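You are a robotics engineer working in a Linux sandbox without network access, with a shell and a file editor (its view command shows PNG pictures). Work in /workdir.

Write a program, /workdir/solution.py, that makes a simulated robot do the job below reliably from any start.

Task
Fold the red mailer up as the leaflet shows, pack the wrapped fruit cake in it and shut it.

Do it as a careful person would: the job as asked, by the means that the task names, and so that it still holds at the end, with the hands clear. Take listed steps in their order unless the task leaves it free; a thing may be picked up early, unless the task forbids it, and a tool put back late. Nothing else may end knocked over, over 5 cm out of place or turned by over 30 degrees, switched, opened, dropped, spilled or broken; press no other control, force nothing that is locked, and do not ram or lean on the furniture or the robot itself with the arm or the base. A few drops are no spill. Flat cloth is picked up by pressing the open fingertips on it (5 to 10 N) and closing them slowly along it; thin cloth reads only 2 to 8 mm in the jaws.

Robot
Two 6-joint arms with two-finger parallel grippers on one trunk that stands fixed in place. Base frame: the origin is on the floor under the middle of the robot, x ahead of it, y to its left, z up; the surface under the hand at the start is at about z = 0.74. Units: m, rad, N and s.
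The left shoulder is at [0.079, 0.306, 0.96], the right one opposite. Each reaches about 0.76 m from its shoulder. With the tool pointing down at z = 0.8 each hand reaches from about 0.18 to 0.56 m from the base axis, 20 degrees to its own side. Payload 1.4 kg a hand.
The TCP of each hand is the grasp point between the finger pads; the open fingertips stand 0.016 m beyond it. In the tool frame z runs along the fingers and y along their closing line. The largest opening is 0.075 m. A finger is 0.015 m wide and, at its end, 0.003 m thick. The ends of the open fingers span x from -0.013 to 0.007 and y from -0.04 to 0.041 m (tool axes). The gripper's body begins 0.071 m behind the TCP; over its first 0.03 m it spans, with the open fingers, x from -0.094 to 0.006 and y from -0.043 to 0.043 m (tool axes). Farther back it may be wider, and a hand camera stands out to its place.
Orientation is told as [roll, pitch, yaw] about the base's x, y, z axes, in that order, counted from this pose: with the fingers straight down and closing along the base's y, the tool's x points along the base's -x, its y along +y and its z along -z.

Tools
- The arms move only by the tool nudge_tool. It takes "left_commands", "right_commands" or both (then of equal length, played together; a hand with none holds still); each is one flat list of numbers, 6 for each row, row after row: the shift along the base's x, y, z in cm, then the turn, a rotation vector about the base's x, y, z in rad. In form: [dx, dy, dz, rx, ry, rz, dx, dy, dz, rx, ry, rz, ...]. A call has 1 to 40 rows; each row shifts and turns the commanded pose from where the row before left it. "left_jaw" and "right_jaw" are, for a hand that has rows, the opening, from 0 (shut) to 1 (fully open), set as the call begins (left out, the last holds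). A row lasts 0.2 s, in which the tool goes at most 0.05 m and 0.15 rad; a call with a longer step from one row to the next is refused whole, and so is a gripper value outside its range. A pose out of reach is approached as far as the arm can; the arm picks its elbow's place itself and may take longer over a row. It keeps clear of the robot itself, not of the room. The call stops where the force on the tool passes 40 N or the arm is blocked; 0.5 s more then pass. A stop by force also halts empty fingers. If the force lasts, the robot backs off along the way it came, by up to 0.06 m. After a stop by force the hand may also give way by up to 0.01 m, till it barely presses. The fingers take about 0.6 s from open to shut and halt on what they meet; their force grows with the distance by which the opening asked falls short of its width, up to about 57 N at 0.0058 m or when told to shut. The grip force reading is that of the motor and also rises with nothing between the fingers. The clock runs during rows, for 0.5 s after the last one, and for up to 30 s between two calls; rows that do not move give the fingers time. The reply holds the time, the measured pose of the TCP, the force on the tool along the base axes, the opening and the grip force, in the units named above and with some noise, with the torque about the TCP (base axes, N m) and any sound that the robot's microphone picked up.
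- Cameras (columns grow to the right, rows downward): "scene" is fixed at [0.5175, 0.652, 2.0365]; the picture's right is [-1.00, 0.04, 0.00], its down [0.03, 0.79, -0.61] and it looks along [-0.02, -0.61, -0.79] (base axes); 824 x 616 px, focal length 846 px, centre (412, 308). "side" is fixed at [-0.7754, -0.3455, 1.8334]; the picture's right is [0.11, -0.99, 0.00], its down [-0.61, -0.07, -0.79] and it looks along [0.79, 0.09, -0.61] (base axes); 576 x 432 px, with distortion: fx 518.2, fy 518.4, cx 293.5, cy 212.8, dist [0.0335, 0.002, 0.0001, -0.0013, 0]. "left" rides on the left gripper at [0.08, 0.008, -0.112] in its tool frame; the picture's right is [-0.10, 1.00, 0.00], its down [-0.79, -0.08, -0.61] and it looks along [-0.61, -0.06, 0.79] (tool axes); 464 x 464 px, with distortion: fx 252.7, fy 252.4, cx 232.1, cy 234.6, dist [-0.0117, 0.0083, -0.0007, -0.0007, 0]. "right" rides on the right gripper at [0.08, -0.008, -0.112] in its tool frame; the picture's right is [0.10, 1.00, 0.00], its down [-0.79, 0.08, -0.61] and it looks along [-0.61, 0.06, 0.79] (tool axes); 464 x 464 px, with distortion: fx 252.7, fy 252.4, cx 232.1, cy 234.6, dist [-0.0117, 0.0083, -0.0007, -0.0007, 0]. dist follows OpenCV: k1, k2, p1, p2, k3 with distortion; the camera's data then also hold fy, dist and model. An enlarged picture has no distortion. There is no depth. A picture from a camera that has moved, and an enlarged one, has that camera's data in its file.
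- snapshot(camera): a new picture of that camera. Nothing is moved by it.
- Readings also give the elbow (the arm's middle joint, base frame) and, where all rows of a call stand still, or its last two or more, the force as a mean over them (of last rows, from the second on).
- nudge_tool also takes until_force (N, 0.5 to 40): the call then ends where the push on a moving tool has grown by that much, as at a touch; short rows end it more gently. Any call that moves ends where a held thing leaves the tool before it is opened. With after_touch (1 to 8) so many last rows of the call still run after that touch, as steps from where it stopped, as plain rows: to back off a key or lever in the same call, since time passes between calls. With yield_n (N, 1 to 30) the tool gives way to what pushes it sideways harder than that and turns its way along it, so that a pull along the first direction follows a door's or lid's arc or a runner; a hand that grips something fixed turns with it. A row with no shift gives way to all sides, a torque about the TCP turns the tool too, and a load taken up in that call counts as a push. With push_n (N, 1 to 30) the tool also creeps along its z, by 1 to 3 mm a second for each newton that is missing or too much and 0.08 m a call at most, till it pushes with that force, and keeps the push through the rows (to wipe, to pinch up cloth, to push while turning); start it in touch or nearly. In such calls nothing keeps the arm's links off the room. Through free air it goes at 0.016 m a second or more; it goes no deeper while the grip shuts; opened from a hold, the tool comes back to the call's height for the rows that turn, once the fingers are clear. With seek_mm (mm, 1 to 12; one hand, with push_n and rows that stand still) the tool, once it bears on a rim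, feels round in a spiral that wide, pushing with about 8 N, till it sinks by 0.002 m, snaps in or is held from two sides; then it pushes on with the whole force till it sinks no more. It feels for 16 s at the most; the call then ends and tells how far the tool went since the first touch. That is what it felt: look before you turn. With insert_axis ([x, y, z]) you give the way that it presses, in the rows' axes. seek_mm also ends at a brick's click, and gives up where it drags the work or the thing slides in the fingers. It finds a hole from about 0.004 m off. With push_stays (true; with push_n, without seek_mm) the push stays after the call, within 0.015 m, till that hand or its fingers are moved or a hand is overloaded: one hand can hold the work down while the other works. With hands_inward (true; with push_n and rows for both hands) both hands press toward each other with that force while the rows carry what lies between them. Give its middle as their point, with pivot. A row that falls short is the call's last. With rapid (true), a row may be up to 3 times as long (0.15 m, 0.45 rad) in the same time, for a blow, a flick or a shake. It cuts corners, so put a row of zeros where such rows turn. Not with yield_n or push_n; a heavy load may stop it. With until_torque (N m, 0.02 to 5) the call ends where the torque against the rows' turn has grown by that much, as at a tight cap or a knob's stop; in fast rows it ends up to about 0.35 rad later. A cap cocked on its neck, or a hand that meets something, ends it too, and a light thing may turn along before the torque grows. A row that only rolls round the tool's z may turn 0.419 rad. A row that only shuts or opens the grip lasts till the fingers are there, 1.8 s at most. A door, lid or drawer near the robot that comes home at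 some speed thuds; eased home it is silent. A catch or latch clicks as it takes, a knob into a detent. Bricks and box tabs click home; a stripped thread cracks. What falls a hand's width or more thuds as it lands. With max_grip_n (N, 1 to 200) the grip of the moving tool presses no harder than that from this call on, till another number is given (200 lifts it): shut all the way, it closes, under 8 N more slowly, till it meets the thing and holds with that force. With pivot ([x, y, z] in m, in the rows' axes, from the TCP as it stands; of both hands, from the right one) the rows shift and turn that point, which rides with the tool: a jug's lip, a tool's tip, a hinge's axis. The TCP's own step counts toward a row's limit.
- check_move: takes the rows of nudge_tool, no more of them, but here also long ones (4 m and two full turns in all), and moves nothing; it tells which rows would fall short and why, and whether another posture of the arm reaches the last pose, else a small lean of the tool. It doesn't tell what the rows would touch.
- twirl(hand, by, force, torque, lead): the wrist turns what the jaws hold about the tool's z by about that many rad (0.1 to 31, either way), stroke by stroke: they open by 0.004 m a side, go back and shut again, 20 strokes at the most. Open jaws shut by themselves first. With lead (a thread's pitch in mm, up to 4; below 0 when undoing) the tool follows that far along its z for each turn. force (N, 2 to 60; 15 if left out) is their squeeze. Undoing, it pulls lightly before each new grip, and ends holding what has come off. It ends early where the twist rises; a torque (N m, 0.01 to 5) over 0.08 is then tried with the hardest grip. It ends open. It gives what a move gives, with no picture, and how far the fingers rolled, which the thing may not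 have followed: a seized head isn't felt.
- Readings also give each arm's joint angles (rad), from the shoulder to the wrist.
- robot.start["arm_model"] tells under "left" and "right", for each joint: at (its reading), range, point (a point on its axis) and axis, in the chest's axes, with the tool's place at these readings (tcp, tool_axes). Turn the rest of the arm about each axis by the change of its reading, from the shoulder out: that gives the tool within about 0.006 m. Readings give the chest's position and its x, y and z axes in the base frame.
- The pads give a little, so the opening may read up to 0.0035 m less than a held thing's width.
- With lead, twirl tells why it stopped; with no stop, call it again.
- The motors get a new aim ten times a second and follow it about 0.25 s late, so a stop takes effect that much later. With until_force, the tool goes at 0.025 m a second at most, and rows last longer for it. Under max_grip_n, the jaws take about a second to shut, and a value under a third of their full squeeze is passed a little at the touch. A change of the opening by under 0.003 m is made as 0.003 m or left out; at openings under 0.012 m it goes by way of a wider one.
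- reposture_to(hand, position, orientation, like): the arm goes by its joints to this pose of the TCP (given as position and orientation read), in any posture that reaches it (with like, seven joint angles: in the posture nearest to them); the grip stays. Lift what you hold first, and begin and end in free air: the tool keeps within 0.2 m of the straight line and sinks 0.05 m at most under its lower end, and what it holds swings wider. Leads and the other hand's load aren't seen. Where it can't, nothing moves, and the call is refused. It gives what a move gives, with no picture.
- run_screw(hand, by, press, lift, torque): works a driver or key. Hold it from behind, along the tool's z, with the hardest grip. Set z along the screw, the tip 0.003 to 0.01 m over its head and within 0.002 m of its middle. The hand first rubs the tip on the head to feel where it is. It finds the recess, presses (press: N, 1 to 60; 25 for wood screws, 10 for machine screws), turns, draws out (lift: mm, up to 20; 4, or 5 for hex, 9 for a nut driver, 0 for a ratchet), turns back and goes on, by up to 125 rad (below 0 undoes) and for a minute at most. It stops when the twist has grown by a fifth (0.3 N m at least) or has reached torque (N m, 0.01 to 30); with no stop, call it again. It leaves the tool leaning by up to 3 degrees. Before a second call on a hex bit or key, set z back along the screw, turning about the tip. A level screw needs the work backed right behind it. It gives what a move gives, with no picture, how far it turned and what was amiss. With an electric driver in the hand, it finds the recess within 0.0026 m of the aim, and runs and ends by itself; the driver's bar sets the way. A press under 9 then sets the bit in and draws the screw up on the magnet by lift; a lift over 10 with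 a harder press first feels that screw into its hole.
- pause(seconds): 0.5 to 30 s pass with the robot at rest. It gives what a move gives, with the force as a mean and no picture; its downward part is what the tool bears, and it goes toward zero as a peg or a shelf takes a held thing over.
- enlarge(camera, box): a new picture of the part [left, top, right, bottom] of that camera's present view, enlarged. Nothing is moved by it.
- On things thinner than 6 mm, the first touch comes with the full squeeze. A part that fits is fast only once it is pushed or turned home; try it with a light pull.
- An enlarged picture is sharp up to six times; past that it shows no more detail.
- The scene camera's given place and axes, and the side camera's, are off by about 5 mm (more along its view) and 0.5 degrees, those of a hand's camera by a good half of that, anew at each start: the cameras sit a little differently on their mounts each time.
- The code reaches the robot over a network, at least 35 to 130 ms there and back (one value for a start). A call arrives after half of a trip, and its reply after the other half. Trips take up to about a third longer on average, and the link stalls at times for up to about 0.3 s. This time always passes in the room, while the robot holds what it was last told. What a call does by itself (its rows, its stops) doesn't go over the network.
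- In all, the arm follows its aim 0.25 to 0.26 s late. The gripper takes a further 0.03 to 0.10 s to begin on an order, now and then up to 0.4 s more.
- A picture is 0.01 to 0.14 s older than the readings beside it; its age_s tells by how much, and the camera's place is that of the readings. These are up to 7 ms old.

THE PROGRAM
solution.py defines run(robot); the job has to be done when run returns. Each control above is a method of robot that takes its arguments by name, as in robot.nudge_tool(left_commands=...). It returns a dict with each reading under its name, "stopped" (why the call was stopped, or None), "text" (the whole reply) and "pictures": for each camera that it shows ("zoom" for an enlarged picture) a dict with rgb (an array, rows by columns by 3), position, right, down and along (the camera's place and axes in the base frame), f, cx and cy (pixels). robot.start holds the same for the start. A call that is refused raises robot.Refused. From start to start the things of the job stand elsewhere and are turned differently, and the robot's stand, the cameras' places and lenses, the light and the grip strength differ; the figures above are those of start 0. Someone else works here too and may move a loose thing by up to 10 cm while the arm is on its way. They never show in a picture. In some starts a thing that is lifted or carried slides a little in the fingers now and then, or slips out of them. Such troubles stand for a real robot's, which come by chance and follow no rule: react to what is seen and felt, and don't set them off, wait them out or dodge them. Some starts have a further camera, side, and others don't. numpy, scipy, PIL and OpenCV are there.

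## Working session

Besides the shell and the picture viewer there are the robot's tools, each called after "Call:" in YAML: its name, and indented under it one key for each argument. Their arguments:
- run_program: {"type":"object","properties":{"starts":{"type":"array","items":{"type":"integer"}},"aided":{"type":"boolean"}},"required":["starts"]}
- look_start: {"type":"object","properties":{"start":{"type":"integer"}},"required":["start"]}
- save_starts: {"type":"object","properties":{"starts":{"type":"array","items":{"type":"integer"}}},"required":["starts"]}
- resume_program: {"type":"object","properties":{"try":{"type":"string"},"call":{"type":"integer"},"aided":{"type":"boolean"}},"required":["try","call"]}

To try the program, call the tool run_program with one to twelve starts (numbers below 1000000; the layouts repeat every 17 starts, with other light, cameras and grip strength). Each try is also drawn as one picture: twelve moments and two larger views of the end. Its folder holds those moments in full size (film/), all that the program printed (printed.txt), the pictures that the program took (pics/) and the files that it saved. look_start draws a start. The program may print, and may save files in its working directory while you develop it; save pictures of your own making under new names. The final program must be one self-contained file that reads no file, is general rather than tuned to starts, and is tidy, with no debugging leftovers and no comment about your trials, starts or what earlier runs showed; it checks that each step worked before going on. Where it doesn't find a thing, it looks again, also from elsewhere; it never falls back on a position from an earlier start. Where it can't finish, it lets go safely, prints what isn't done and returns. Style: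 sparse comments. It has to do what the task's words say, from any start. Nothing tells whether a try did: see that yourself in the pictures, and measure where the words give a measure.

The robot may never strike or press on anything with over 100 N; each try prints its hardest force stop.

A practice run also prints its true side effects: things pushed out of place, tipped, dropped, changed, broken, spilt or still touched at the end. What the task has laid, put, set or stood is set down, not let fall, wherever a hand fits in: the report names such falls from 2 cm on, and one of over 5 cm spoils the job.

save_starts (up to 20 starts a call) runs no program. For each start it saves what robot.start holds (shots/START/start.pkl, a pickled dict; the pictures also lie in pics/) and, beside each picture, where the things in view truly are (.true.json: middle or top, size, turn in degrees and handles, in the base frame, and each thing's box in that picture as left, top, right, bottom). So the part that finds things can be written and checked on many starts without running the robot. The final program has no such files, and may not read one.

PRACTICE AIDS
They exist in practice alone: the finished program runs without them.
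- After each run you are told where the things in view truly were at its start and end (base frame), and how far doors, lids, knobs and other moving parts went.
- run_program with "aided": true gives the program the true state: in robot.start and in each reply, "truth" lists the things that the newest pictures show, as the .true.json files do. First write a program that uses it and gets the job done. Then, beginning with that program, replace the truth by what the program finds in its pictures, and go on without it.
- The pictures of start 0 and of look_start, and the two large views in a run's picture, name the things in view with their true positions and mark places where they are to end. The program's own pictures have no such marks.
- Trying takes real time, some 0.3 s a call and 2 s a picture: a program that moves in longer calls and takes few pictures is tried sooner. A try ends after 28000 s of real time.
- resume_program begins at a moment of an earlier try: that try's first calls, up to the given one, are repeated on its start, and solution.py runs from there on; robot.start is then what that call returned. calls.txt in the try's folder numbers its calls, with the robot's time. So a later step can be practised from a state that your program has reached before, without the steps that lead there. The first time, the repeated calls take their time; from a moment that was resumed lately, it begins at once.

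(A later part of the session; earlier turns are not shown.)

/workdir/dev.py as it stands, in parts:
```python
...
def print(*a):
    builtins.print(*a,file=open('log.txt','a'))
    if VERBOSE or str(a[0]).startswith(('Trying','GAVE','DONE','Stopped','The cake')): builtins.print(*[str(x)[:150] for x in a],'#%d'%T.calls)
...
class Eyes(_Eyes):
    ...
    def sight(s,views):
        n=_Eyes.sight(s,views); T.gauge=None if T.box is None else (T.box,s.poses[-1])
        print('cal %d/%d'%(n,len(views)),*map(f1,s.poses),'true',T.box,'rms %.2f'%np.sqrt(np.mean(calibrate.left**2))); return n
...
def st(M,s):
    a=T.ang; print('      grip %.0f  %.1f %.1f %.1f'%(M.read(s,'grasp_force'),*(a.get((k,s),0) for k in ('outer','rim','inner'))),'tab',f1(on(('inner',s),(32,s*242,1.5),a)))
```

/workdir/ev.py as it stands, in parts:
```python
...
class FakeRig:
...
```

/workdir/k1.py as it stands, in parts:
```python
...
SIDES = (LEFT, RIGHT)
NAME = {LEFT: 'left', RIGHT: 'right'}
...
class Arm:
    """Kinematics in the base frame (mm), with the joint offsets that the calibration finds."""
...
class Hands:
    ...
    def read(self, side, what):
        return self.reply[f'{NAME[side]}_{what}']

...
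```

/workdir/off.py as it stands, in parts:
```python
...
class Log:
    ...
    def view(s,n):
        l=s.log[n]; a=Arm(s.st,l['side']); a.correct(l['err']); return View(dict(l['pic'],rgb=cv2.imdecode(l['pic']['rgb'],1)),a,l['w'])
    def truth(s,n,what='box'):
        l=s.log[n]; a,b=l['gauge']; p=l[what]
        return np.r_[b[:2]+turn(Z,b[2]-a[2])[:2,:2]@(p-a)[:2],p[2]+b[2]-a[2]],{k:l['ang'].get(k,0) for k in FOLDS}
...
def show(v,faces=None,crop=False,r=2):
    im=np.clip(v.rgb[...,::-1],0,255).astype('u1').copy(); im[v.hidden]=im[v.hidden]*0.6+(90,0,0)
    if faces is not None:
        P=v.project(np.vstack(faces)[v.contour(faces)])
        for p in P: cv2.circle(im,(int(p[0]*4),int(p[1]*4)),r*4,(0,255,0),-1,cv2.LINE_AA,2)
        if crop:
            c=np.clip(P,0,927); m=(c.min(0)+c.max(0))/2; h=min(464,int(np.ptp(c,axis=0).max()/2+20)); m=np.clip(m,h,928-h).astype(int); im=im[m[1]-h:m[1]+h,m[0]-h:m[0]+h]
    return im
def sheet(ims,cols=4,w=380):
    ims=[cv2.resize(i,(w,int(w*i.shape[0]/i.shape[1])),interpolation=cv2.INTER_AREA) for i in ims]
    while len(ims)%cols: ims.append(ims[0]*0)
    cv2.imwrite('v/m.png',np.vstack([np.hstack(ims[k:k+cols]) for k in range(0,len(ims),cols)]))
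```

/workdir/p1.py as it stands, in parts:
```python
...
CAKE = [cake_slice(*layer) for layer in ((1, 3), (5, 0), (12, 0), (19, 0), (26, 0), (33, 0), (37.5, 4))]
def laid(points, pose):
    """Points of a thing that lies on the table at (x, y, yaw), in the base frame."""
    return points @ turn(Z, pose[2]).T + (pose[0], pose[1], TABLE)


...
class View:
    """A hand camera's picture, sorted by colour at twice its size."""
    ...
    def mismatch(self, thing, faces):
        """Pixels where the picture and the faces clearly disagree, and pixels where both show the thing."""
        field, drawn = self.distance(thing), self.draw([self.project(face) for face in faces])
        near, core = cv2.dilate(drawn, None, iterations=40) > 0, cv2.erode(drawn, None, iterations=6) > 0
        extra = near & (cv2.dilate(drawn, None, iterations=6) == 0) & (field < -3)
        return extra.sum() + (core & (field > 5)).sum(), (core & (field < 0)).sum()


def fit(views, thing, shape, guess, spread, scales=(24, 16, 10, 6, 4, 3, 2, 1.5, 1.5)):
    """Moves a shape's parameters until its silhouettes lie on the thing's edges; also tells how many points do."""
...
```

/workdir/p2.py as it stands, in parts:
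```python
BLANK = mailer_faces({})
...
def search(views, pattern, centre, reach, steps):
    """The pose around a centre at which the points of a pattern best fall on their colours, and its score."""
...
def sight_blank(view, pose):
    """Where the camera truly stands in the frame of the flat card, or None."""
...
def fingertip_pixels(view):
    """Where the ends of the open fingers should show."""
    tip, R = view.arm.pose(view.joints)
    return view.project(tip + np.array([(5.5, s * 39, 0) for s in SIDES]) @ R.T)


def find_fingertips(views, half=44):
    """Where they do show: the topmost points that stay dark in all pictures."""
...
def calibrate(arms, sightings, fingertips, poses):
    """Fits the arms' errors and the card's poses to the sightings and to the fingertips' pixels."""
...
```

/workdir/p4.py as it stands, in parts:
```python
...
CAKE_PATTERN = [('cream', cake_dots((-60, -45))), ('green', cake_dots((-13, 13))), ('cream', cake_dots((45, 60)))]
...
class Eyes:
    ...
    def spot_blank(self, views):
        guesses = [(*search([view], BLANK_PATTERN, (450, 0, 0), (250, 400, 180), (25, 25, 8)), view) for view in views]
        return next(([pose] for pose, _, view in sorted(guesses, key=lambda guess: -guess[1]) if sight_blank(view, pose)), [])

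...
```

```bash
cd /workdir && cat dev.py off.py x1.py x2.py b.sh ed.py t26.py dry.py
```

```text
import pickle, os, time, builtins
VERBOSE=False
def print(*a):
    builtins.print(*a,file=open('log.txt','a'))
    if VERBOSE or str(a[0]).startswith(('Trying','GAVE','DONE','Stopped','The cake')): builtins.print(*[str(x)[:150] for x in a],'#%d'%T.calls)
TN={'front wall':'front','back wall':'back','lid':'lid','tuck flap':'flap'}
for _s in SIDES:
    for _a,_b in (('front ear','front ear'),('back ear','back ear'),('outer wall','outer'),('wall top','rim'),('inner wall','inner'),('lid wing','wing')): TN[NAME[_s]+' '+_a]=(_b,_s)
def sn(k): return k[:2] if isinstance(k,str) else 'RL'[k[1]>0]+(k[0][0]+'e' if 'ear' in k[0] else k[0][0])
def f1(v): return '['+' '.join('%.1f'%x for x in v)+']'
def f0(v): return '['+' '.join('%d'%round(x) for x in v)+']'
class T:
    start=None; ang={}; shown={}; box=None; cake=None; gauge=None; log=[]; marks=[]; calls=0; tilt=0; ctilt=0; cz=0
def note(reply):
    for t in reply.get('truth',[]):
        if t['name']=='red mailer': T.box=np.r_[np.array(t['centre'][:2])*1000,t['yaw']+90]; T.tilt=t['tilt']
        elif 'cake' in t['name']: T.cake=np.r_[np.array(t['centre'][:2])*1000,t['yaw']]; T.ctilt=t['tilt']; T.cz=t['centre'][2]*1000-740
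        elif t['name'][11:] in TN: T.ang[TN[t['name'][11:]]]=t['now']
def mine(p):
    a,b=T.gauge; return np.r_[b[:2]+turn(Z,b[2]-a[2])[:2,:2]@(p-a)[:2],p[2]+b[2]-a[2]]
def wrap(d,m=360): return np.r_[d[:2],(d[2]+m/2)%m-m/2]
class Spy:
    def __init__(s,robot): s.r=robot; s.start=robot.start; s.Refused=robot.Refused; note(s.start)
    def __getattr__(s,name):
        def call(**k):
            r=getattr(s.r,name)(**k); T.calls+=1; note(r); return r
        return call
_Hands=Hands
class Hands(_Hands):
    def move(s,paths,tag=None,**k):
        try: _Hands.move(s,paths,**k)
        except Trouble as e:
            s.say('TROUBLE %s %s'%(tag,e),paths); raise
        if tag: s.say(tag,paths)
        elif s.extra(): print('  ',s.extra())
    def extra(s):
        return ''.join(' <'+l[:150]+'>' for l in s.reply['text'].split('\n') if l and not l.startswith(('t:','left_','right_','left joints','right joints','chest','stops so','stopped')))
    def say(s,tag,hs=()):
        o='   '+tag
        for h in hs: o+=' %s%s e%s F%s w%.1f'%(NAME[h][0],f0(s.tip(h)[0]),f0(s.tip(h)[0]-s.aim[h][0]),f0(s.axes.T@s.reply.get(NAME[h]+'_mean force',s.read(h,'ft_force'))),s.opening(h))
        if T.gauge is not None and T.box is not None:
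            for nm,p,tl in (('box',T.box,T.tilt),('cake',T.cake,T.ctilt)):
                if np.abs(p-T.shown.get(nm,0)).max()>1.5 or abs(tl-T.shown.get(nm+'t',0))>1:
                    q=mine(p); o+=' %s%s/%d'%(nm,f0(wrap(np.r_[(s.axes.T@(np.r_[q[:2],740]-s.origin))[:2],q[2]-np.degrees(rotvec(s.axes)[2])])),tl); T.shown[nm]=p; T.shown[nm+'t']=tl
        for k,v in T.ang.items():
            if abs(v-T.shown.get(k,0))>1.5: o+=' %s=%d'%(sn(k),round(v)); T.shown[k]=v
        print(o+s.extra())
_Eyes=Eyes
class Eyes(_Eyes):
    def view(s,side):
        pic=s.robot.snapshot(camera=NAME[side])['pictures'][NAME[side]]; H=s.rig
        T.log.append(dict(side=side,pic=pic,w=H.opening(side),err=H.arms[side].errors.copy(),box=T.box,cake=T.cake,ang=dict(T.ang),gauge=T.gauge,call=T.calls,ctilt=T.ctilt))
        v=View(pic,H.arms[side],H.opening(side)); v.n=len(T.log)-1; return v
    def sight(s,views):
        n=_Eyes.sight(s,views); T.gauge=None if T.box is None else (T.box,s.poses[-1])
        print('cal %d/%d'%(n,len(views)),*map(f1,s.poses),'true',T.box,'rms %.2f'%np.sqrt(np.mean(calibrate.left**2))); return n
_find_mailer=find_mailer
def find_mailer(views,pose,angles,outcome,*more):
    t=time.time(); bad,p,a=_find_mailer(views,pose,angles,outcome,*more); T.marks.append(('mailer',[v.n for v in views],pose,dict(angles),outcome,p,a))
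    o='look #%d bad %.3f %s'%(T.calls,bad,f0(p))
    if T.gauge is None: print(o,*['%s=%d'%(sn(k),round(a[k])) for k in a if k in outcome or abs(a[k]-angles[k])>3]); return bad,p,a
    e=wrap(p-mine(T.box)); print(o,'err',f1(e),*['%s=%d(%d)'%(sn(k),round(a[k]),round(T.ang.get(k,0))) for k in a if k in outcome or abs(a[k]-T.ang.get(k,0))>5])
    if CHEAT:
        a={k:(T.ang[k] if abs(a[k]-T.ang[k])>3 else a[k]) for k in a}
        if np.abs(e).max()>5: p=p-e; print('   (true pose used)')
        bad=0
    return bad,p,a
_find_cake=find_cake
def find_cake(views,centre,reach):
    p=_find_cake(views,centre,reach); T.marks.append(('cake',[getattr(v,'n',-1) for v in views],centre,reach,p))
    print('   cake',None if p is None else (f0(p),_find_cake.info if hasattr(_find_cake,'info') else find_cake.info,f1(wrap(p-mine(T.cake),180)) if T.gauge else ''))
    if CHEAT and T.gauge and len(views)==1 and (p is None or np.abs(wrap(p-mine(T.cake),180)).max()>6): p=mine(T.cake); print('   (true cake used)')
    return p
_Job=Job
class Job(_Job):
    def map_room(s):
        _Job.map_room(s); r=s.room; print('room',r.angle,'%.0f'%r.offset,*map(f0,r.goals.values()))
    def try_to(s,action,*a,**k):
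        print('>',action.__name__,*[x for x in a if isinstance(x,int)],'#%d'%T.calls,'t%.0f'%s.rig.reply['t']); s.save()
        if STOP(s,action): raise SystemExit
        _Job.try_to(s,action,*a,**k)
    def save(s):
        T.marks.append(('state',T.calls,dict(pose=s.pose,cake=s.cake,angles=dict(s.rig.angles),packed=s.packed,gauge=T.gauge,err={k:a.errors for k,a in s.rig.arms.items()},sent=dict(s.rig.sent),room={k:getattr(s.room,k) for k in ('angle','offset','edge','home','goals')},field=np.float16(s.room.clear(MAP[...,:2])),truth=(T.box,T.cake,dict(T.ang)),extra={k:v for k,v in s.__dict__.items() if k not in('rig','eyes','room','views')})))
def dump(robot):
    st=T.start or dict(robot.start)
    for l in T.log: l['pic']=dict(l['pic'],rgb=cv2.imencode('.png',l['pic']['rgb'],[cv2.IMWRITE_PNG_COMPRESSION,1])[1])
    pickle.dump((st,T.log,T.marks),open('log.pkl','wb'))
CHEAT=False
STOP=lambda job,action: False
def resumed(robot,run,call):
    import glob
    st,_,marks=pickle.load(open(glob.glob(f'/workdir/runs/{run}*/log.pkl')[0],'rb')); S=[m[2] for m in marks if m[0]=='state' and m[1]==call][-1]
    T.start=st; T.calls=call; T.gauge=S['gauge']; job=Job.__new__(Job); spy=Spy(robot)
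    if 'truth' in S: T.box,T.cake,T.ang=S['truth']; T.shown=dict(T.ang); note(robot.start)
    rig=job.rig=Hands.__new__(Hands); rig.robot=spy; rig.reply=robot.start; rig.clicks=0; rig.angles=dict(S['angles']); rig.arms={s:Arm(st,s) for s in SIDES}
    for s in SIDES: rig.arms[s].correct(S['err'][s])
    job.eyes=Eyes(spy,rig); job.__dict__.update(S.get('extra',{})); job.pose,job.cake,job.packed=S['pose'],S['cake'],S['packed']
    r=job.room=Room.__new__(Room); r.__dict__.update(S['room']); F=np.float32(S.get('field',np.full(MAP.shape[:2],200.)))
    r.clear=lambda points: ndimage.map_coordinates(F,np.moveaxis(points-CORNER,-1,0)/CELL,order=1,mode='nearest')
    r.costs={'edge':r.edge_cost,'flat':r.work_cost,'work':r.work_cost}; r.goals['flat']=r.home; r.near=LEFT if r.home[1]>-30 else RIGHT
    rig.origin,rig.axes=np.r_[job.pose[:2],TABLE],turn(Z,job.pose[2]); rig.sent=dict(S['sent'])
    rig.aim={}
    for s in SIDES:
        tcp,R=rig.sent[s]; tip,R=rig.arms[s].pose(rig.arms[s].posture(tcp+TIP*R[:,2],R)); rig.aim[s]=(rig.axes.T@(tip-rig.origin),rig.axes.T@R,np.zeros(6))
    return job
def play(robot,job,*parts):
    try:
        for part in parts: part()
        print('DONE')
    except Trouble as e: print('GAVE UP',e)
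    except SystemExit: pass
    finally:
        try: job.save()
        except Exception: pass
        dump(robot)
def st(M,s):
    a=T.ang; print('      grip %.0f  %.1f %.1f %.1f'%(M.read(s,'grasp_force'),*(a.get((k,s),0) for k in ('outer','rim','inner'))),'tab',f1(on(('inner',s),(32,s*242,1.5),a)))
import pickle,time,sys,glob,copy
for f in 'k1 f1 p1 p2 p3 f2 p4'.split(): exec(open(f+'.py').read())
np.set_printoptions(precision=1,suppress=True,linewidth=200)
def sn(k): return k[:2] if isinstance(k,str) else 'RL'[k[1]>0]+(k[0][0]+'e' if 'ear' in k[0] else k[0][0])
class Log:
    def __init__(s,run):
        s.st,s.log,s.marks=pickle.load(open(glob.glob(f'runs/{run}*/log.pkl')[0],'rb')); s.looks=[m for m in s.marks if m[0]=='mailer']; s.cakes=[m for m in s.marks if m[0]=='cake']
    def view(s,n):
        l=s.log[n]; a=Arm(s.st,l['side']); a.correct(l['err']); return View(dict(l['pic'],rgb=cv2.imdecode(l['pic']['rgb'],1)),a,l['w'])
    def truth(s,n,what='box'):
        l=s.log[n]; a,b=l['gauge']; p=l[what]
        return np.r_[b[:2]+turn(Z,b[2]-a[2])[:2,:2]@(p-a)[:2],p[2]+b[2]-a[2]],{k:l['ang'].get(k,0) for k in FOLDS}
def faces_at(pose,ang): return [laid(f,pose) for f in mailer_faces(ang)]
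def show(v,faces=None,crop=False,r=2):
    im=np.clip(v.rgb[...,::-1],0,255).astype('u1').copy(); im[v.hidden]=im[v.hidden]*0.6+(90,0,0)
    if faces is not None:
        P=v.project(np.vstack(faces)[v.contour(faces)])
        for p in P: cv2.circle(im,(int(p[0]*4),int(p[1]*4)),r*4,(0,255,0),-1,cv2.LINE_AA,2)
        if crop:
            c=np.clip(P,0,927); m=(c.min(0)+c.max(0))/2; h=min(464,int(np.ptp(c,axis=0).max()/2+20)); m=np.clip(m,h,928-h).astype(int); im=im[m[1]-h:m[1]+h,m[0]-h:m[0]+h]
    return im
def sheet(ims,cols=4,w=380):
    ims=[cv2.resize(i,(w,int(w*i.shape[0]/i.shape[1])),interpolation=cv2.INTER_AREA) for i in ims]
    while len(ims)%cols: ims.append(ims[0]*0)
    cv2.imwrite('v/m.png',np.vstack([np.hstack(ims[k:k+cols]) for k in range(0,len(ims),cols)]))


def run(robot):
    job = Job(Spy(robot))
    play(robot, job, job.set_out, job.raise_ends, job.turn_in_ears, job.lock_sides, job.pack, job.shut)


def run(robot):
    global VERBOSE
    VERBOSE = True
    job = resumed(robot, '074_start14', 117)
    play(robot, job, job.raise_ends)
cat k1.py f1.py p1.py p2.py p3.py f2.py p4.py j1.py dev.py "$@" > solution.py
def sub(f,a,b,n=1):
    s=open(f).read(); assert s.count(a)>=1,(f,a); open(f,'w').write(s.replace(a,b) if n==0 else s.replace(a,b,n))
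def between(f,a,b,new):
    s=open(f).read(); i=s.index(a); j=s.index(b,i+1) if b else len(s); open(f,'w').write(s[:i]+new+s[j:])
exec(open('off.py').read())
for r in ('074_start14','074_start11','074_start5','070'):
    L=Log(r); o=[]
    for m in L.cakes[1:]:
        if len(o)>9 and len(m[1])>1 or len(o)>12 or min(m[1])<0: continue
        p=find_cake([L.view(n) for n in m[1]],m[2],m[3]); t=L.truth(m[1][0],'cake')[0]
        o.append('%d:'%len(m[1])+('-' if p is None else '%.0f/%.0f'%(np.linalg.norm((p-t)[:2]),((p-t)[2]+90)%180-90))+('' if m[4] is not None else '*'))
    print(r,*o)
"""dry run of the whole job with ideal arms and make-believe perception: python3 dry.py LAYOUT"""
import sys,pickle,io,contextlib
for f in 'k1 f1 p1 p2 p3 f2 p4 j1'.split(): exec(open(f+'.py').read().replace("raise Trouble('a finger slid off the card')",'pass'))
from lays import *
src=open('syn.py').read(); exec(src[src.index('def frame'):src.index('def cloud')])
np.set_printoptions(precision=0,suppress=True,linewidth=200)
class Fake:
    def __init__(s,i):
        s.start=pickle.load(open(f'shots/{i}/start.pkl','rb')); s.arm={k:Arm(s.start,k) for k in SIDES}; s.n=0; s.t=0; s.width=3
        s.r={k:v for k,v in s.start.items() if k not in('pictures','arm_model')}; s.r.update(text='click, click',stopped=None); s.pts=[]
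    def nudge_tool(s,**k):
        s.n+=1
        for h in SIDES:
            n=NAME[h]; rows=np.reshape(k.get(n+'_commands',[]),(-1,6)); assert len(rows)<=40
            p=np.array(s.r[n+'_position'])*1000; R=Rotation.from_euler('xyz',s.r[n+'_orientation']).as_matrix()@DOWN; q=None
            for w in rows:
                assert np.linalg.norm(w[:3])<=5 and np.linalg.norm(w[3:])<=.15
                p,R=p+w[:3]*10,rot(w[3:])@R; q=s.arm[h].posture(p+TIP*R[:,2],R)
                if q is None or s.arm[h].margin(q)<0: print('  BEYOND',n,s.n,p,None if q is None else '%.1f'%np.degrees(s.arm[h].margin(q)))
            s.r[n+'_position']=p/1000; s.r[n+'_orientation']=Rotation.from_matrix(R@DOWN).as_euler('xyz')
            if q is not None: j=np.zeros(7); j[JOINTS]=q; s.r[n+'_joint angles']=j
            if n+'_jaw' in k: s.r[n+'_opening']=max(k[n+'_jaw']*.075,.055 if k['max_grip_n']==5 else .003)
        s.t+=.5+.2*max(len(k.get(NAME[h]+'_commands',[])) for h in SIDES)/6; return dict(s.r)
    def pause(s,seconds): s.t+=seconds; return dict(s.r)
Hands.say=lambda *a:None
st=lambda *a:None
_move=Hands.move
Hands.move=lambda s,paths,tag=None,**k:_move(s,paths,**k)
def dry(i):
    global find_cake,find_mailer,table_votes,Room
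    room,pose,cake=synth(i); R=Fake(i); job=Job(R); E=job.eyes
    E.view=lambda side:None
    def survey(): E.overview(); E.poses=[pose]; E.circle(laid(50*X,pose))
    E.survey=survey; E.sight=lambda v:len(v); job.map_room=lambda:setattr(job,'room',room)
    find_cake=lambda v,c,r:(cake if job.cake is None else job.cake).copy()
    find_mailer=lambda v,p,a,o:(0,p,{**a,**o}); job.holds_cake=lambda:job.rig.opening(1)==64 or job.rig.opening(-1)==64
    t=job.try_to
    def try_to(action,*a,**k):
        t(action,*a,**k); n=action.__name__
        if n in('park_cake','pack_cake') and not job.packed: print(' cake',job.cake,end='')
        if n=='slide': print(' box',job.pose,end='')
    job.try_to=try_to
    _turn=rake_cake
    def turned(rig):
        g=rig.go; P=[]
        def go(side,*path,**k):
            if k.get('tag')=='raked': P.extend(p[0] for p in path)
            g(side,*path,**k)
        rig.go=go; _turn(rig); del rig.go
        s=np.sign([P[1][0],P[-1][1]]); d=(0,42,20) if len(P)==3 else (-43,14,13); print(' raked',P[1],end='')
        job.cake=job.cake+np.r_[turn(Z,job.cake[2])[:2,:2]@(s*d[:2]),d[2]*s.prod()]
    globals()['rake_cake']=turned
    print(i,end=':')
    try:
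        for part in (job.set_out, job.raise_ends, job.turn_in_ears, job.lock_sides, job.pack, job.shut): part()
        print(' DONE calls',R.n,'t %.0f'%R.t)
    except Trouble as e: print(' GAVE UP',e)
    globals()['rake_cake']=_turn
for i in sys.argv[1:]: dry(int(i))
```

```bash
cd /workdir && mkdir -p old/ctx11 && cp k1.py f1.py p1.py p2.py p3.py f2.py p4.py j1.py dev.py old/ctx11/ && ls runs | tail -8 && head -50 runs/076_start4*/log.txt | cut -c1-200
```

```text
074_start5
075_start14
076_start0
076_start11
076_start12
076_start4
076_start5
076_start7
cal 4/6 [393.0 -218.7 -46.5] true [ 393. -225.  -47.] rms 0.52
cal 8/10 [394.9 -224.9 -47.4] true [ 393. -225.  -47.] rms 0.67
   cake ('[691 -161 73]', (10, 1203, 1564), '[0.4 0.4 0.6]')
room -45.0 254 [371 -147 -28] [413 -108 2] [413 -108 2]
> park_cake #28 t47
   raked r[-29 28 36] e[3 -9 4] F[0 -2 1] w0.0 box[-147 265 -121]/0 cake[9 50 -28]/0
   cake ('[643 -139 45]', (2, 254, 413), '[-1.4 -0.9 0.7]')
look #41 bad 0.000 [394 -226 -47] err [-0.5 -1.4 -0.0]
   cake ('[643 -139 45]', (3, 376, 545), '[-1.6 -1.2 0.8]')
> park_cake #41 t70
   cake None
   cake ('[644 -137 46]', (2, 248, 400), '[-0.6 0.6 0.9]')
Trying again: the cake was not where it had been
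look #57 bad 0.000 [395 -226 -47] err [-0.3 -1.4 0.0]
   cake ('[644 -140 45]', (4, 471, 708), '[-0.2 -1.8 0.5]')
> park_cake #57 t91
   cake None
   cake ('[644 -138 45]', (2, 262, 399), '[-0.3 -0.3 0.8]')
Trying again: the cake was not where it had been
look #73 bad 0.000 [396 -226 -47] err [0.6 -0.9 0.0]
   cake ('[645 -138 45]', (4, 508, 740), '[0.4 -0.7 0.9]')
> park_cake #73 t112
   cake None
   cake ('[645 -137 45]', (2, 257, 401), '[0.0 0.4 0.8]')
Trying again: the cake was not where it had been
look #89 bad 0.000 [396 -226 -47] err [0.6 -0.7 0.0]
   cake ('[644 -138 46]', (4, 512, 738), '[-0.3 -0.4 1.4]')
> park_cake #89 t134
   cake None
   cake ('[644 -138 46]', (2, 290, 427), '[-0.2 -0.5 1.0]')
Trying again: the cake was not where it had been
look #105 bad 0.000 [395 -226 -47] err [-0.2 -1.3 0.1]
   cake ('[643 -138 45]', (4, 513, 715), '[-1.4 -0.8 0.7]')
> park_cake #105 t155
   cake None
   cake ('[644 -138 45]', (2, 267, 404), '[-0.2 -0.8 0.7]')
Trying again: the cake was not where it had been
look #121 bad 0.000 [396 -226 -47] err [0.8 -0.7 0.0]
   cake ('[645 -138 46]', (4, 499, 733), '[0.6 -0.7 1.0]')
> park_cake #121 t176
   cake None
   cake ('[644 -137 45]', (2, 210, 344), '[-0.5 1.1 0.4]')
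Trying again: the cake was not where it had been
look #137 bad 0.000 [395 -226 -47] err [0.5 -0.8 0.1]
   cake ('[645 -138 45]', (4, 492, 714), '[0.1 -0.4 0.9]')
> park_cake #137 t198
   cake None
   cake ('[645 -138 45]', (2, 249, 376), '[0.3 -0.3 0.5]')
Trying again: the cake was not where it had been
look #153 bad 0.000 [394 -226 -47] err [-0.7 -1.4 0.1] Lw=5(0)
```

```bash
cd /workdir && head -70 runs/076_start5*/log.txt | cut -c1-200; cat lays.py | head -30
```

```text
cal 2/6 [311.4 -196.9 -45.8] true [ 300. -205.  -46.] rms 0.44
cal 8/12 [310.1 -188.7 -44.8] true [ 300. -205.  -46.] rms 1.08
   cake ('[692 73 101]', (4, 447, 648), '[0.5 5.1 -0.8]')
room -43.0 201 [374 -60 -26] [392 -48 0] [392 -48 0]
> park_cake #28 t46
   raked l[32 25 41] e[-4 -8 9] F[0 -1 3] w0.0 box[-182 426 -146]/0 cake[-6 3 -179]/0
   cake None
   cake None
   cake None
Trying again: the cake was not found
look #64 bad 0.000 [310 -189 -45] err [-0.2 -0.1 0.3]
   cake ('[678 67 102]', (1, 156, 156), '[-12.7 -0.7 -0.3]')
> park_cake #64 t107
   raked l[33 28 38] e[-2 -6 6] F[1 0 2] w0.0 cake[-12 38 -152]/0
   cake None
   cake None
   cake None
Trying again: the cake was not found
look #100 bad 0.000 [309 -189 -45] err [-0.6 -0.6 0.2]
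   cake ('[632 47 131]', (1, 190, 190), '[-11.6 -0.7 -0.4]')
> park_cake #100 t168
   cake ('[638 52 131]', (1, 103, 115), '[-5.3 4.6 0.1]')
   cake ('[640 55 132]', (1, 99, 107), '[-3.5 7.3 0.4]')
   shifted l[126 -133 32] e[0 1 0] F[-2 -1 -3] w55.0 cake[109 -138 -138]/1
   left cake l[145 -116 107] e[-1 0 -3] F[-2 -1 -1] w75.0 cake[111 -137 -138]/0
look #118 bad 0.000 [310 -190 -45] err [-0.1 -1.2 0.2]
   cake ('[657 225 174]', (1, 42, 53), '[-11.4 -4.2 0.8]')
> slide #118 t200
   touch l[455 -42 4] e[-1 0 2] F[-1 -1 4] w0.0
   press l[454 -41 2] e[-2 1 -2] F[0 0 14] w0.0
   touch r[364 -410 3] e[-1 2 2] F[-1 0 9] w0.0
   press r[364 -410 3] e[0 2 0] F[-2 0 16] w0.0
   dragged l[465 124 -1] e[0 -3 -4] F[1 -4 8] w0.0 r[466 -279 2] e[-31 -26 -2] F[-7 -10 19] w0.0 box[353 -89 -31]/0
look #134 bad 0.000 [350 -85 -28] err [-3.6 0.9 0.4]
   cake None
cal 13/16 [310.0 -189.4 -44.1] [349.8 -85.7 -27.8] true [ 346. -103.  -30.] rms 1.08
room -42.5 202 [374 -57 -26] [392 -45 0] [392 -45 0]
look #176 bad 0.000 [351 -86 -28] err [0.9 -0.2 0.0]
   cake ('[655 231 174]', (2, 134, 218), '[-4.3 -2.9 -0.1]')
> fold_front_wall 1 160 #176 t292
   touch r[19 17 2] e[-1 2 2] F[0 -3 5] w0.0 box[-1 1 0]/0
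   press r[18 14 -1] e[-2 -1 -2] F[0 -5 28] w0.0
   edge l[-122 84 -20] e[1 6 0] F[-8 3 5] w0.0
   arc l[-37 81 25] e[-21 3 1] F[-4 1 9] w0.0 Rfe=-8 fr=138 Lfe=-8
   off l[-79 77 48] e[-1 -1 -1] F[2 0 0] w0.0 Rfe=-1 fr=82 Lfe=-1
   front done l[-78 77 109] e[0 -1 -1] F[0 0 -1] w0.0 r[19 17 109] e[-1 2 -1] F[0 0 -1] w0.0
look #193 bad 0.000 [352 -85 -28] err [0.8 -0.4 -0.2] fr=82(82)
   cake ('[654 231 174]', (2, 134, 215), '[-4.6 -2.9 -0.1]')
> slide #193 t336
   carried r[-21 -10 24] e[0 2 -2] F[0 0 2] w2.2 box[19 54 27]/0
   let go r[-25 -26 97] e[-1 1 -2] F[1 0 -1] w28.2
look #207 bad 0.000 [394 -46 0] err [0.7 -0.1 0.5]
   cake ('[654 231 174]', (1, 79, 111), '[-4.7 -3.0 0.2]')
> break_back_crease -1 #207 t358
   touch l[95 55 4] e[0 0 2] F[0 1 1] w0.0
   press l[89 59 -4] e[-6 4 -7] F[-1 1 27] w0.0
   swung r[14 -50 132] e[0 0 -3] F[-3 -2 -3] w2.2 box[34 0 0]/63 ba=62 fr=43 Lo=2
   eased r[-34 -49 92] e[0 1 -2] F[1 1 -1] w2.2 box[11 0 -1]/34 ba=34 fr=71
   released l[84 130 148] e[-1 0 -2] F[1 0 -2] w0.0
   lowered r[-65 -49 24] e[0 1 -1] F[-1 -1 8] w2.2 box[0 -1 -1]/0 ba=29 fr=83
   let go r[-73 -80 91] e[0 2 -2] F[0 1 -1] w28.2 fr=80
look #229 bad 0.000 [395 -47 0] err [0.9 -0.2 0.8] fr=81(80) ba=27(29)
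   cake ('[655 232 174]', (1, 69, 96), '[-4.2 -2.5 0.3]')
> crease_back_wall 1 150 #229 t402
   touch r[0 -203 1] e[0 2 1] F[-1 -1 6] w0.0
   press r[-1 -203 -1] e[-1 2 -1] F[0 0 26] w0.0
   under l[277 59 62] e[4 4 2] F[3 2 0] w0.0 box[0 0 -1]/4 Ro=2 ba=27 Lo=0
   arc l[-50 56 140] e[-11 1 1] F[1 -2 3] w0.0 box[0 0 -1]/0 Ro=0 ba=126 li=8
   slid l[25 53 48] e[-13 -2 1] F[-2 2 2] w0.0 ba=132 li=1
   pressed l[15 54 37] e[-4 -1 6] F[1 -1 20] w0.0 Rbe=-9 ba=142 Lbe=-9
LAY=[((430,-214),-18,(595,74),165),((358,-214),-53,(609,-36),161),((370,-65),-27,(632,167),20),((341,-158),-76,(635,112),115),((393,-225),-47,(688,-159),73),((300,-205),-46,(687,44),-79),((331,-74),-28,(676,14),-59),((331,-106),-77,(541,62),173),((315,-165),-41,(610,103),-93),((348,-250),-14,(607,118),-55),((370,-122),-16,(666,137),6),((434,-155),-28,(615,187),133),((383,39),-51,(694,6),-96),((450,-54),-75,(561,253),-61),((388,-13),-22,(745,204),-23),((429,-88),-44,(598,229),130),((302,-111),-35,(535,40),-85)]
ROOM=[(200,710,735,-30),(200,665,630,-90),(93,763,440,-10),(200,770,660,0),(250,710,610,-70),(195,710,665,-50),(160,840,620,50),(115,665,600,-70),(155,710,565,-55),(196,718,750,-20),(210,738,640,-40),(305,410,700,-350),(120,835,430,40),(88,811,620,70),(145,860,500,100),(90,810,565,70),(100,725,500,-55)]
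```

```bash
cd /workdir && cat > t28.py <<'E'
exec(open('off.py').read())
ims=[]
for r in ('076_start4','076_start12','076_start5'):
    L=Log(r); k=0
    for m in L.cakes[1:]:
        if m[4] is None and k<(1 if r!='076_start5' else 2):
            k+=1
            for n in m[1][:2]:
                v=L.view(n); t=L.truth(n,'cake')[0]
                im=show(v,[laid(f,t) for f in CAKE])
                o=np.zeros_like(im); o[v.masks['cream']]=(160,200,240); o[v.masks['green']]=(0,180,0); o[v.hidden]=(90,0,0)
                ims+=[im,o]; print(r,n,t,search([v],CAKE_PATTERN,t,(22,22,15),(11,11,15)))
sheet(ims,4,380)
E
python3 t28.py
```

```text
076_start4 20 [ 644.5 -137.7   44.6] (array([ 644.5, -137.7,   44.6]), np.float64(1.0))
076_start12 25 [638.  -38.7 -52.2] (array([638. , -49.7, -52.2]), np.float64(1.0))
076_start5 14 [690.8  67.3 -77.8] (array([712.8,  45.3, -62.8]), np.float64(0.0))
076_start5 15 [690.8  67.3 -77.8] (array([668.8,  45.3, -62.8]), np.float64(0.0))
076_start5 16 [690.8  67.3 -77.8] (array([668.8,  78.3, -77.8]), np.float64(1.0))
076_start5 17 [690.8  67.3 -77.8] (array([668.8,  78.3, -77.8]), np.float64(0.75))
```

View /workdir/v/m.png

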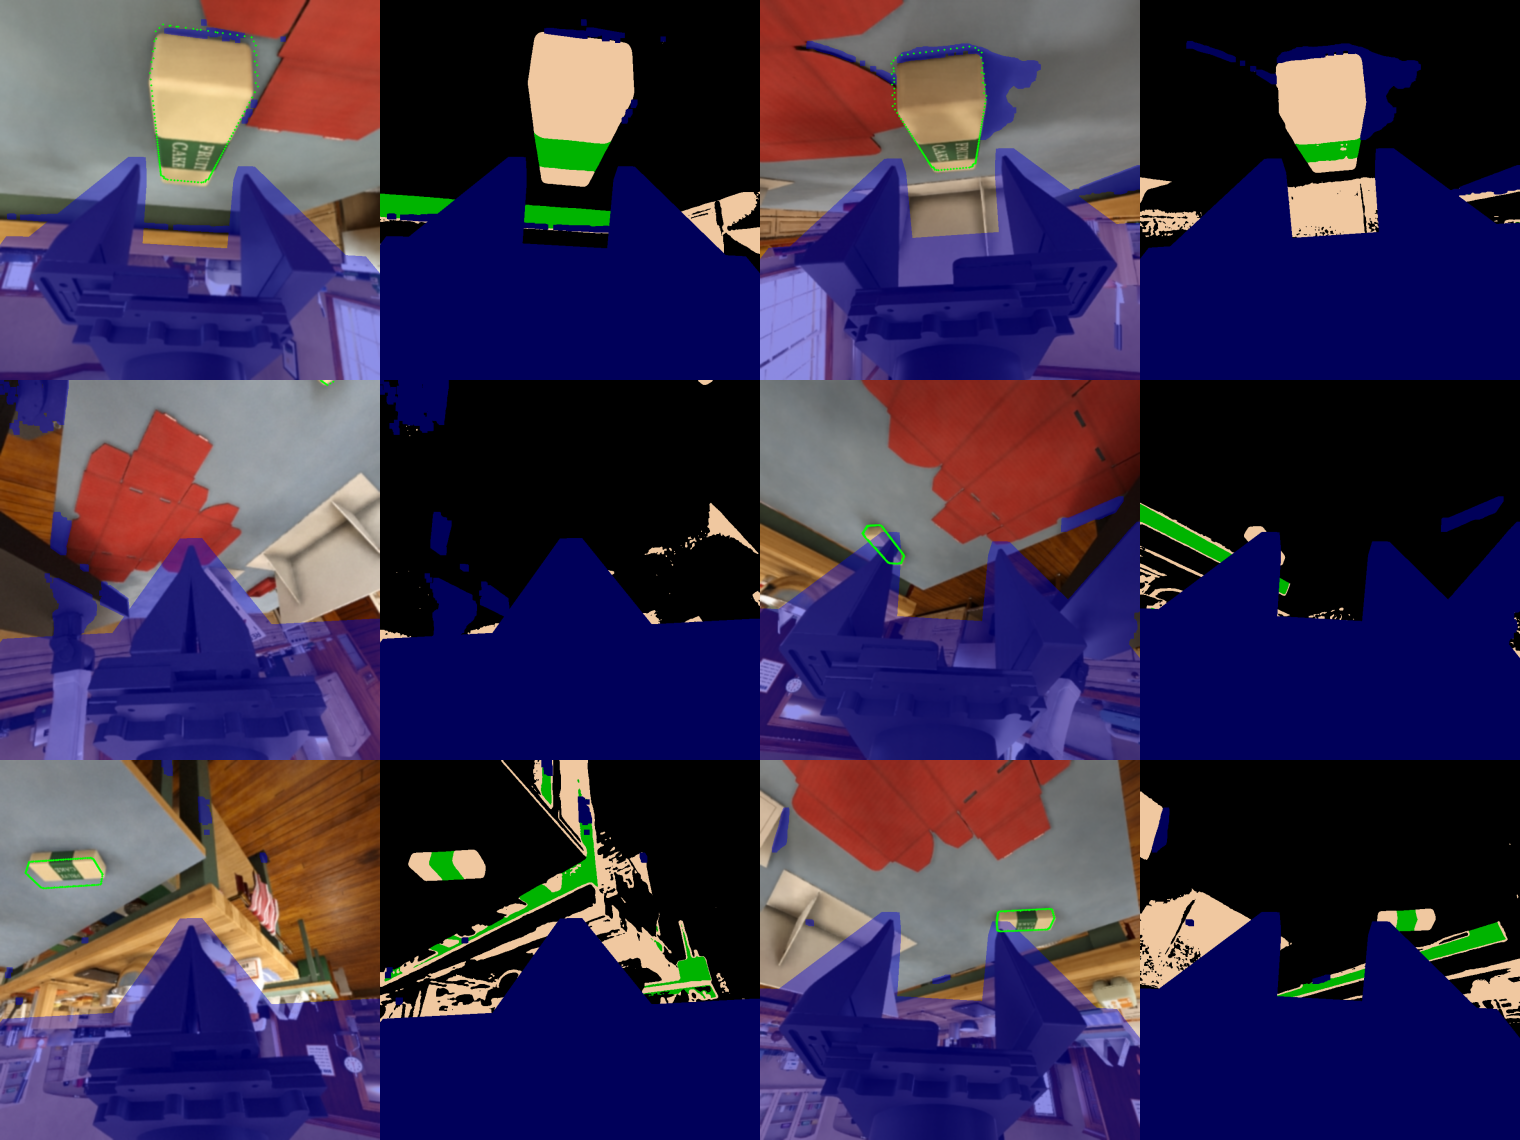

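```bash
cd /workdir && cat > t28.py <<'E'
exec(open('off.py').read())
for r in ('076_start4','076_start12','076_start5'):
    L=Log(r); k=0
    for m in L.cakes[1:]:
        if m[4] is None and k<(1 if r!='076_start5' else 3):
            k+=1
            for n in m[1]:
                v=L.view(n); t=L.truth(n,'cake')[0]
                g,s=search([v],CAKE_PATTERN,m[2],(*m[3],90),(11,11,15))
                sh=lambda x: [laid(face, x) for face in CAKE]
                p,good,count=fit([v],'cake',sh,g,(15,15,10)); p2,good2,count2=fit([v],'cake',sh,t,(15,15,10))
                print(r,n,t,g,s,p,good,count,v.mismatch('cake',sh(p)),'|',p2-t,good2,count2,v.mismatch('cake',sh(p2)))
E
python3 t28.py
```

```text
076_start4 20 [ 644.5 -137.7   44.6] [ 643.1 -138.6   45.3] 1.0 [ 647.5 -136.    44.9] 57 118 (np.int64(0), np.int64(65245)) | [2.9 1.6 0.3] 57 118 (np.int64(0), np.int64(65236))
076_start12 25 [638.  -38.7 -52.2] [638.  -47.4 -52.6] 1.0 [640.4 -43.6 -53.6] 51 116 (np.int64(1779), np.int64(43747)) | [ 2.4 -4.8 -1.4] 49 108 (np.int64(1772), np.int64(43885))
076_start5 14 [690.8  67.3 -77.8] [ 250. -500.   90.] 0.0 [ 245.7 -500.8   92.4] 0 30 (np.int64(165), np.int64(0)) | [-1.9  0.4 -2.1] 11 11 (np.int64(0), np.int64(41))
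076_start5 15 [690.8  67.3 -77.8] [ 250. -500.   90.] 0.0 [ 250. -500.   90.] 0 0 (np.int64(0), np.int64(0)) | [-2.8  3.5  1.4] 93 94 (np.int64(88), np.int64(548))
076_start5 16 [690.8  67.3 -77.8] [657.  83.  90.] 1.0 [665.1  83.2 101.8] 189 199 (np.int64(0), np.int64(9398)) | [-25.6  15.6  -0.2] 188 197 (np.int64(0), np.int64(9392))
076_start5 17 [690.8  67.3 -77.8] [668.  61.  75.] 1.0 [690.5  72.3  99.7] 112 121 (np.int64(589), np.int64(4114)) | [-0.2  4.9 -1.4] 111 119 (np.int64(567), np.int64(4096))
076_start5 18 [690.8  67.3 -77.8] [657.  72.  90.] 1.0 [675.9  75.2 101.8] 155 155 (np.int64(0), np.int64(4880)) | [-14.7   7.8  -0.3] 156 156 (np.int64(0), np.int64(4875))
076_start5 19 [690.8  67.3 -77.8] [668.  61.  90.] 1.0 [692.3  75.2 101.4] 121 131 (np.int64(572), np.int64(5691)) | [ 1.8  7.8 -0. ] 122 128 (np.int64(571), np.int64(5702))
076_start5 20 [690.8  67.3 -77.8] [668.  72. -60.] 1.0 [692.3  74.6 -76.6] 169 189 (np.int64(77), np.int64(5876)) | [1.2 8.7 0. ] 183 206 (np.int64(108), np.int64(5911))
076_start5 21 [690.8  67.3 -77.8] [679.  61.  90.] 1.0 [693.4  70.  100.5] 194 198 (np.int64(0), np.int64(6968)) | [ 2.7  2.4 -1.1] 186 192 (np.int64(0), np.int64(6981))
076_start5 22 [690.8  67.3 -77.8] [679.  61. -60.] 1.0 [693.8  75.8 -78.1] 170 199 (np.int64(558), np.int64(7051)) | [ 3.   8.7 -1.4] 168 197 (np.int64(593), np.int64(7055))
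076_start5 23 [690.8  67.3 -77.8] [668.  72. -60.] 1.0 [681.   74.1 -77.6] 198 198 (np.int64(0), np.int64(7500)) | [-9.7  6.7  0.1] 200 200 (np.int64(0), np.int64(7493))
076_start5 24 [690.8  67.3 -77.8] [679.  61. -75.] 1.0 [680.4  71.2 -77.5] 175 175 (np.int64(0), np.int64(7996)) | [-10.4   3.9   0.3] 175 175 (np.int64(0), np.int64(8007))
076_start5 25 [690.8  67.3 -77.8] [668.  83.  90.] 1.0 [679.2  77.8 102.1] 203 203 (np.int64(0), np.int64(9622)) | [-11.6  10.4  -0. ] 205 205 (np.int64(0), np.int64(9621))
076_start5 26 [690.8  67.3 -77.8] [668.  72. -75.] 1.0 [679.1  76.6 -77.3] 155 155 (np.int64(0), np.int64(9903)) | [-11.7   9.2   0.5] 154 154 (np.int64(0), np.int64(9901))
```

```bash
cd /workdir && cat ev.py; grep -h "^cal" runs/07[46]_start*/log.txt | cut -c1-160
```

```text
exec(open('off.py').read())
class FakeRig:
    def aim_here(s): pass
def recal(L):
    rig=FakeRig(); rig.arms={s:Arm(L.st,s) for s in SIDES}; E=Eyes(None,rig)
    used=set(n for m in L.marks if m[0]=='mailer' for n in m[1])|set(m[1][0] for m in L.marks if m[0]=='cake' and len(m[1])==1)
    mk=lambda n:View(dict(L.log[n]['pic'],rgb=cv2.imdecode(L.log[n]['pic']['rgb'],1)),rig.arms[L.log[n]['side']],L.log[n]['w'])
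    free=[n for n in range(len(L.log)) if n not in used]; k=next(i for i in range(1,len(free)) if free[i]!=free[i-1]+1); A,B=free[:k],free[k:k+16]
    E.views=[View(L.st['pictures'][NAME[s]],rig.arms[s],75) for s in SIDES]+[mk(n) for n in A]; E.poses=[L.log[0]['box'].copy()]
    n=E.sight(E.views[:6])
    for arm in rig.arms.values():
        own=[v for v in E.views if v.arm is arm]; E.fingertips.append((own[0],find_fingertips(own)))
    n+=E.sight([v for v in E.views if all(v is not o[0] for o in E.sightings)])
    E.poses.append(L.truth(B[0])[0]); n+=E.sight([mk(n) for n in B])
    print('sighted',n,'of',len(A)+len(B)+2,E.poses,'rms %.2f'%np.sqrt(np.mean(calibrate.left**2)),[(a.mount,'%.4f'%a.depth) for a in rig.arms.values()])
    return {s:rig.arms[s].errors for s in SIDES},(L.log[B[0]]['box'],E.poses[-1])
def apply(L,err,gauge):
    for l in L.log: l['err']=err[l['side']]; l['gauge']=gauge
def report(L,looks,f=None):
    for m in looks:
        n=m[1][0]; p0,a0=L.truth(n); V=[L.view(k) for k in m[1]]; t=time.time()
        bad,p,a=(f or find_mailer)(V,m[2],m[3],m[4])
        print('#%d %.1fs bad %.3f'%(L.log[n]['call'],time.time()-t,bad),p-p0,*['%s=%d(%d)'%(sn(k),round(a[k]),round(a0[k])) for k in a if k in m[4] or abs(a[k]-a0[k])>3.5])
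cal 4/6 [430.4 -213.5 -17.9] true [ 430. -214.  -18.] rms 0.58
cal 8/10 [435.8 -211.3 -17.9] true [ 430. -214.  -18.] rms 0.60
cal 4/6 [433.7 -165.5 -29.7] true [ 434. -155.  -28.] rms 0.73
cal 8/10 [435.6 -167.5 -29.4] true [ 434. -155.  -28.] rms 0.65
cal 15/16 [435.8 -167.3 -29.5] [410.0 33.5 -4.2] true [403.  44.  -3.] rms 0.74
cal 5/6 [385.4 36.7 -51.8] true [383.  39. -51.] rms 0.48
cal 7/8 [383.3 40.2 -51.2] true [383.  39. -51.] rms 0.55
cal 4/6 [393.0 -218.7 -46.5] true [ 393. -225.  -47.] rms 0.52
cal 8/10 [394.9 -224.9 -47.4] true [ 393. -225.  -47.] rms 0.67
cal 2/6 [311.4 -196.9 -45.8] true [ 300. -205.  -46.] rms 0.44
cal 8/12 [310.1 -188.7 -44.8] true [ 300. -205.  -46.] rms 1.08
cal 13/16 [310.0 -189.4 -44.1] [349.8 -85.7 -27.8] true [ 346. -103.  -30.] rms 1.08
cal 3/6 [332.4 -94.8 -76.7] true [ 331. -106.  -77.] rms 0.45
cal 6/11 [331.7 -97.9 -76.9] true [ 331. -106.  -77.] rms 0.64
```

```bash
cd /workdir && cat > t29.py <<'E'
exec(open('ev.py').read())
L=Log(sys.argv[1])
rig=FakeRig(); rig.arms={s:Arm(L.st,s) for s in SIDES}; E=Eyes(None,rig)
mk=lambda n:View(dict(L.log[n]['pic'],rgb=cv2.imdecode(L.log[n]['pic']['rgb'],1)),rig.arms[L.log[n]['side']],L.log[n]['w'])
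N=[i for i,l in enumerate(L.log) if l['call']<=28]
E.views=[View(L.st['pictures'][NAME[s]],rig.arms[s],75) for s in SIDES]+[mk(n) for n in N]; E.poses=E.spot_blank(E.views[:6])
n=E.sight(E.views[:6])
for arm in rig.arms.values():
    own=[v for v in E.views if v.arm is arm]; E.fingertips.append((own[0],find_fingertips(own))); print(E.fingertips[-1][1]-fingertip_pixels(own[0]))
n+=E.sight([v for v in E.views if all(v is not o[0] for o in E.sightings)])
res=calibrate.left
for i,s in enumerate(E.sightings): print(E.views.index(s[0]),'L' if s[0].arm is rig.arms[1] else 'R',s[1],res[6*i:6*i+6])
print(res[6*len(E.sightings):]); 
for a in rig.arms.values(): print(a.errors)
ims=[]
for v in E.views:
    f=sight_blank(v,E.poses[0]); print(sight_blank.info,f is not None); ims.append(show(v,[laid(f,E.poses[0]) for f in BLANK]))
sheet(ims,5,300)
E
python3 t29.py 076_start5
```

```text
[[11.6 -2.5]
 [-6.  -1.6]]
[[-13.3  -0.7]
 [-15.5   0.7]]
1 R [ -21.3 -136.1  384. ] [-0.7 -0.3 -0.2  1.2  0.4  0.3]
3 R [-76.1 -26.7 410.2] [ 1.3  0.4 -0.2  0.5 -0.6  0.2]
6 R [ -55.1 -134.6  383.2] [ 0.1  0.4 -0.1 -0.7  0.5 -0.5]
7 R [ -20.4 -164.8  379.8] [-0.4  0.1  0.3 -0.6  0.8 -0.2]
8 R [-112.4  -58.1  381. ] [-0.5 -0.5  0.2  0.8  0.4 -0. ]
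9 R [  76.7 -171.5  388. ] [ 0.4 -0.2 -0.4 -0.5  0.2 -0.3]
10 L [-149.8   -7.1  382.6] [-0.3 -0.   0.3 -0.9  1.3 -0.1]
11 L [-285.1  213.6  354.4] [ 0.2 -0.9 -0.2 -0.7 -0.4  0.2]
12 L [-166.6  109.   403.9] [ 2.6 -0.4 -3.6 -2.1 -6.1 -1.4]
13 L [-210.4  192.4  379.8] [0.2 0.7 0.9 1.5 0.2 0.5]
14 L [-166.5  333.2  360.7] [-1.3  0.2  0.5  0.2  0.3 -0.1]
15 R [ 192.  -150.4  359.5] [-0.3  0.2  0.8 -0.4 -0.9  0.5]
[-1.   0.   0.8 -0.2 -0.2  0.3  0.4 -0.1]
[-1.1 -0.   0.2  1.2 -0.2  0.2  0.1  0.4  0.4  0.6  1.3  0.1 -1.3 -0.2  2.3  0.7 -0.9 -0.1 -2.4]
[ 0.3 -0.1 -0.  -0.9 -1.   1.5 -0.1 -0.4 -0.6 -1.  -0.   0.   0.2  1.1  0.3 -0.5 -1.3  0.3 -0.9]
(0, 7, np.int64(52), np.int64(0)) False
(177, 177, np.int64(0), np.int64(191280)) True
(0, 0, np.int64(0), np.int64(0)) False
(124, 124, np.int64(0), np.int64(118005)) True
(89, 89, np.int64(0), np.int64(53088)) False
(22, 22, np.int64(0), np.int64(833)) False
(183, 183, np.int64(0), np.int64(165225)) True
(140, 140, np.int64(0), np.int64(179588)) True
(140, 140, np.int64(0), np.int64(163392)) True
(110, 116, np.int64(1312), np.int64(178740)) True
(157, 157, np.int64(0), np.int64(147082)) True
(224, 253, np.int64(1580), np.int64(113099)) True
(169, 184, np.int64(3493), np.int64(162894)) False
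(215, 220, np.int64(26), np.int64(113829)) True
(206, 218, np.int64(0), np.int64(93194)) True
(125, 128, np.int64(12), np.int64(189911)) True
```

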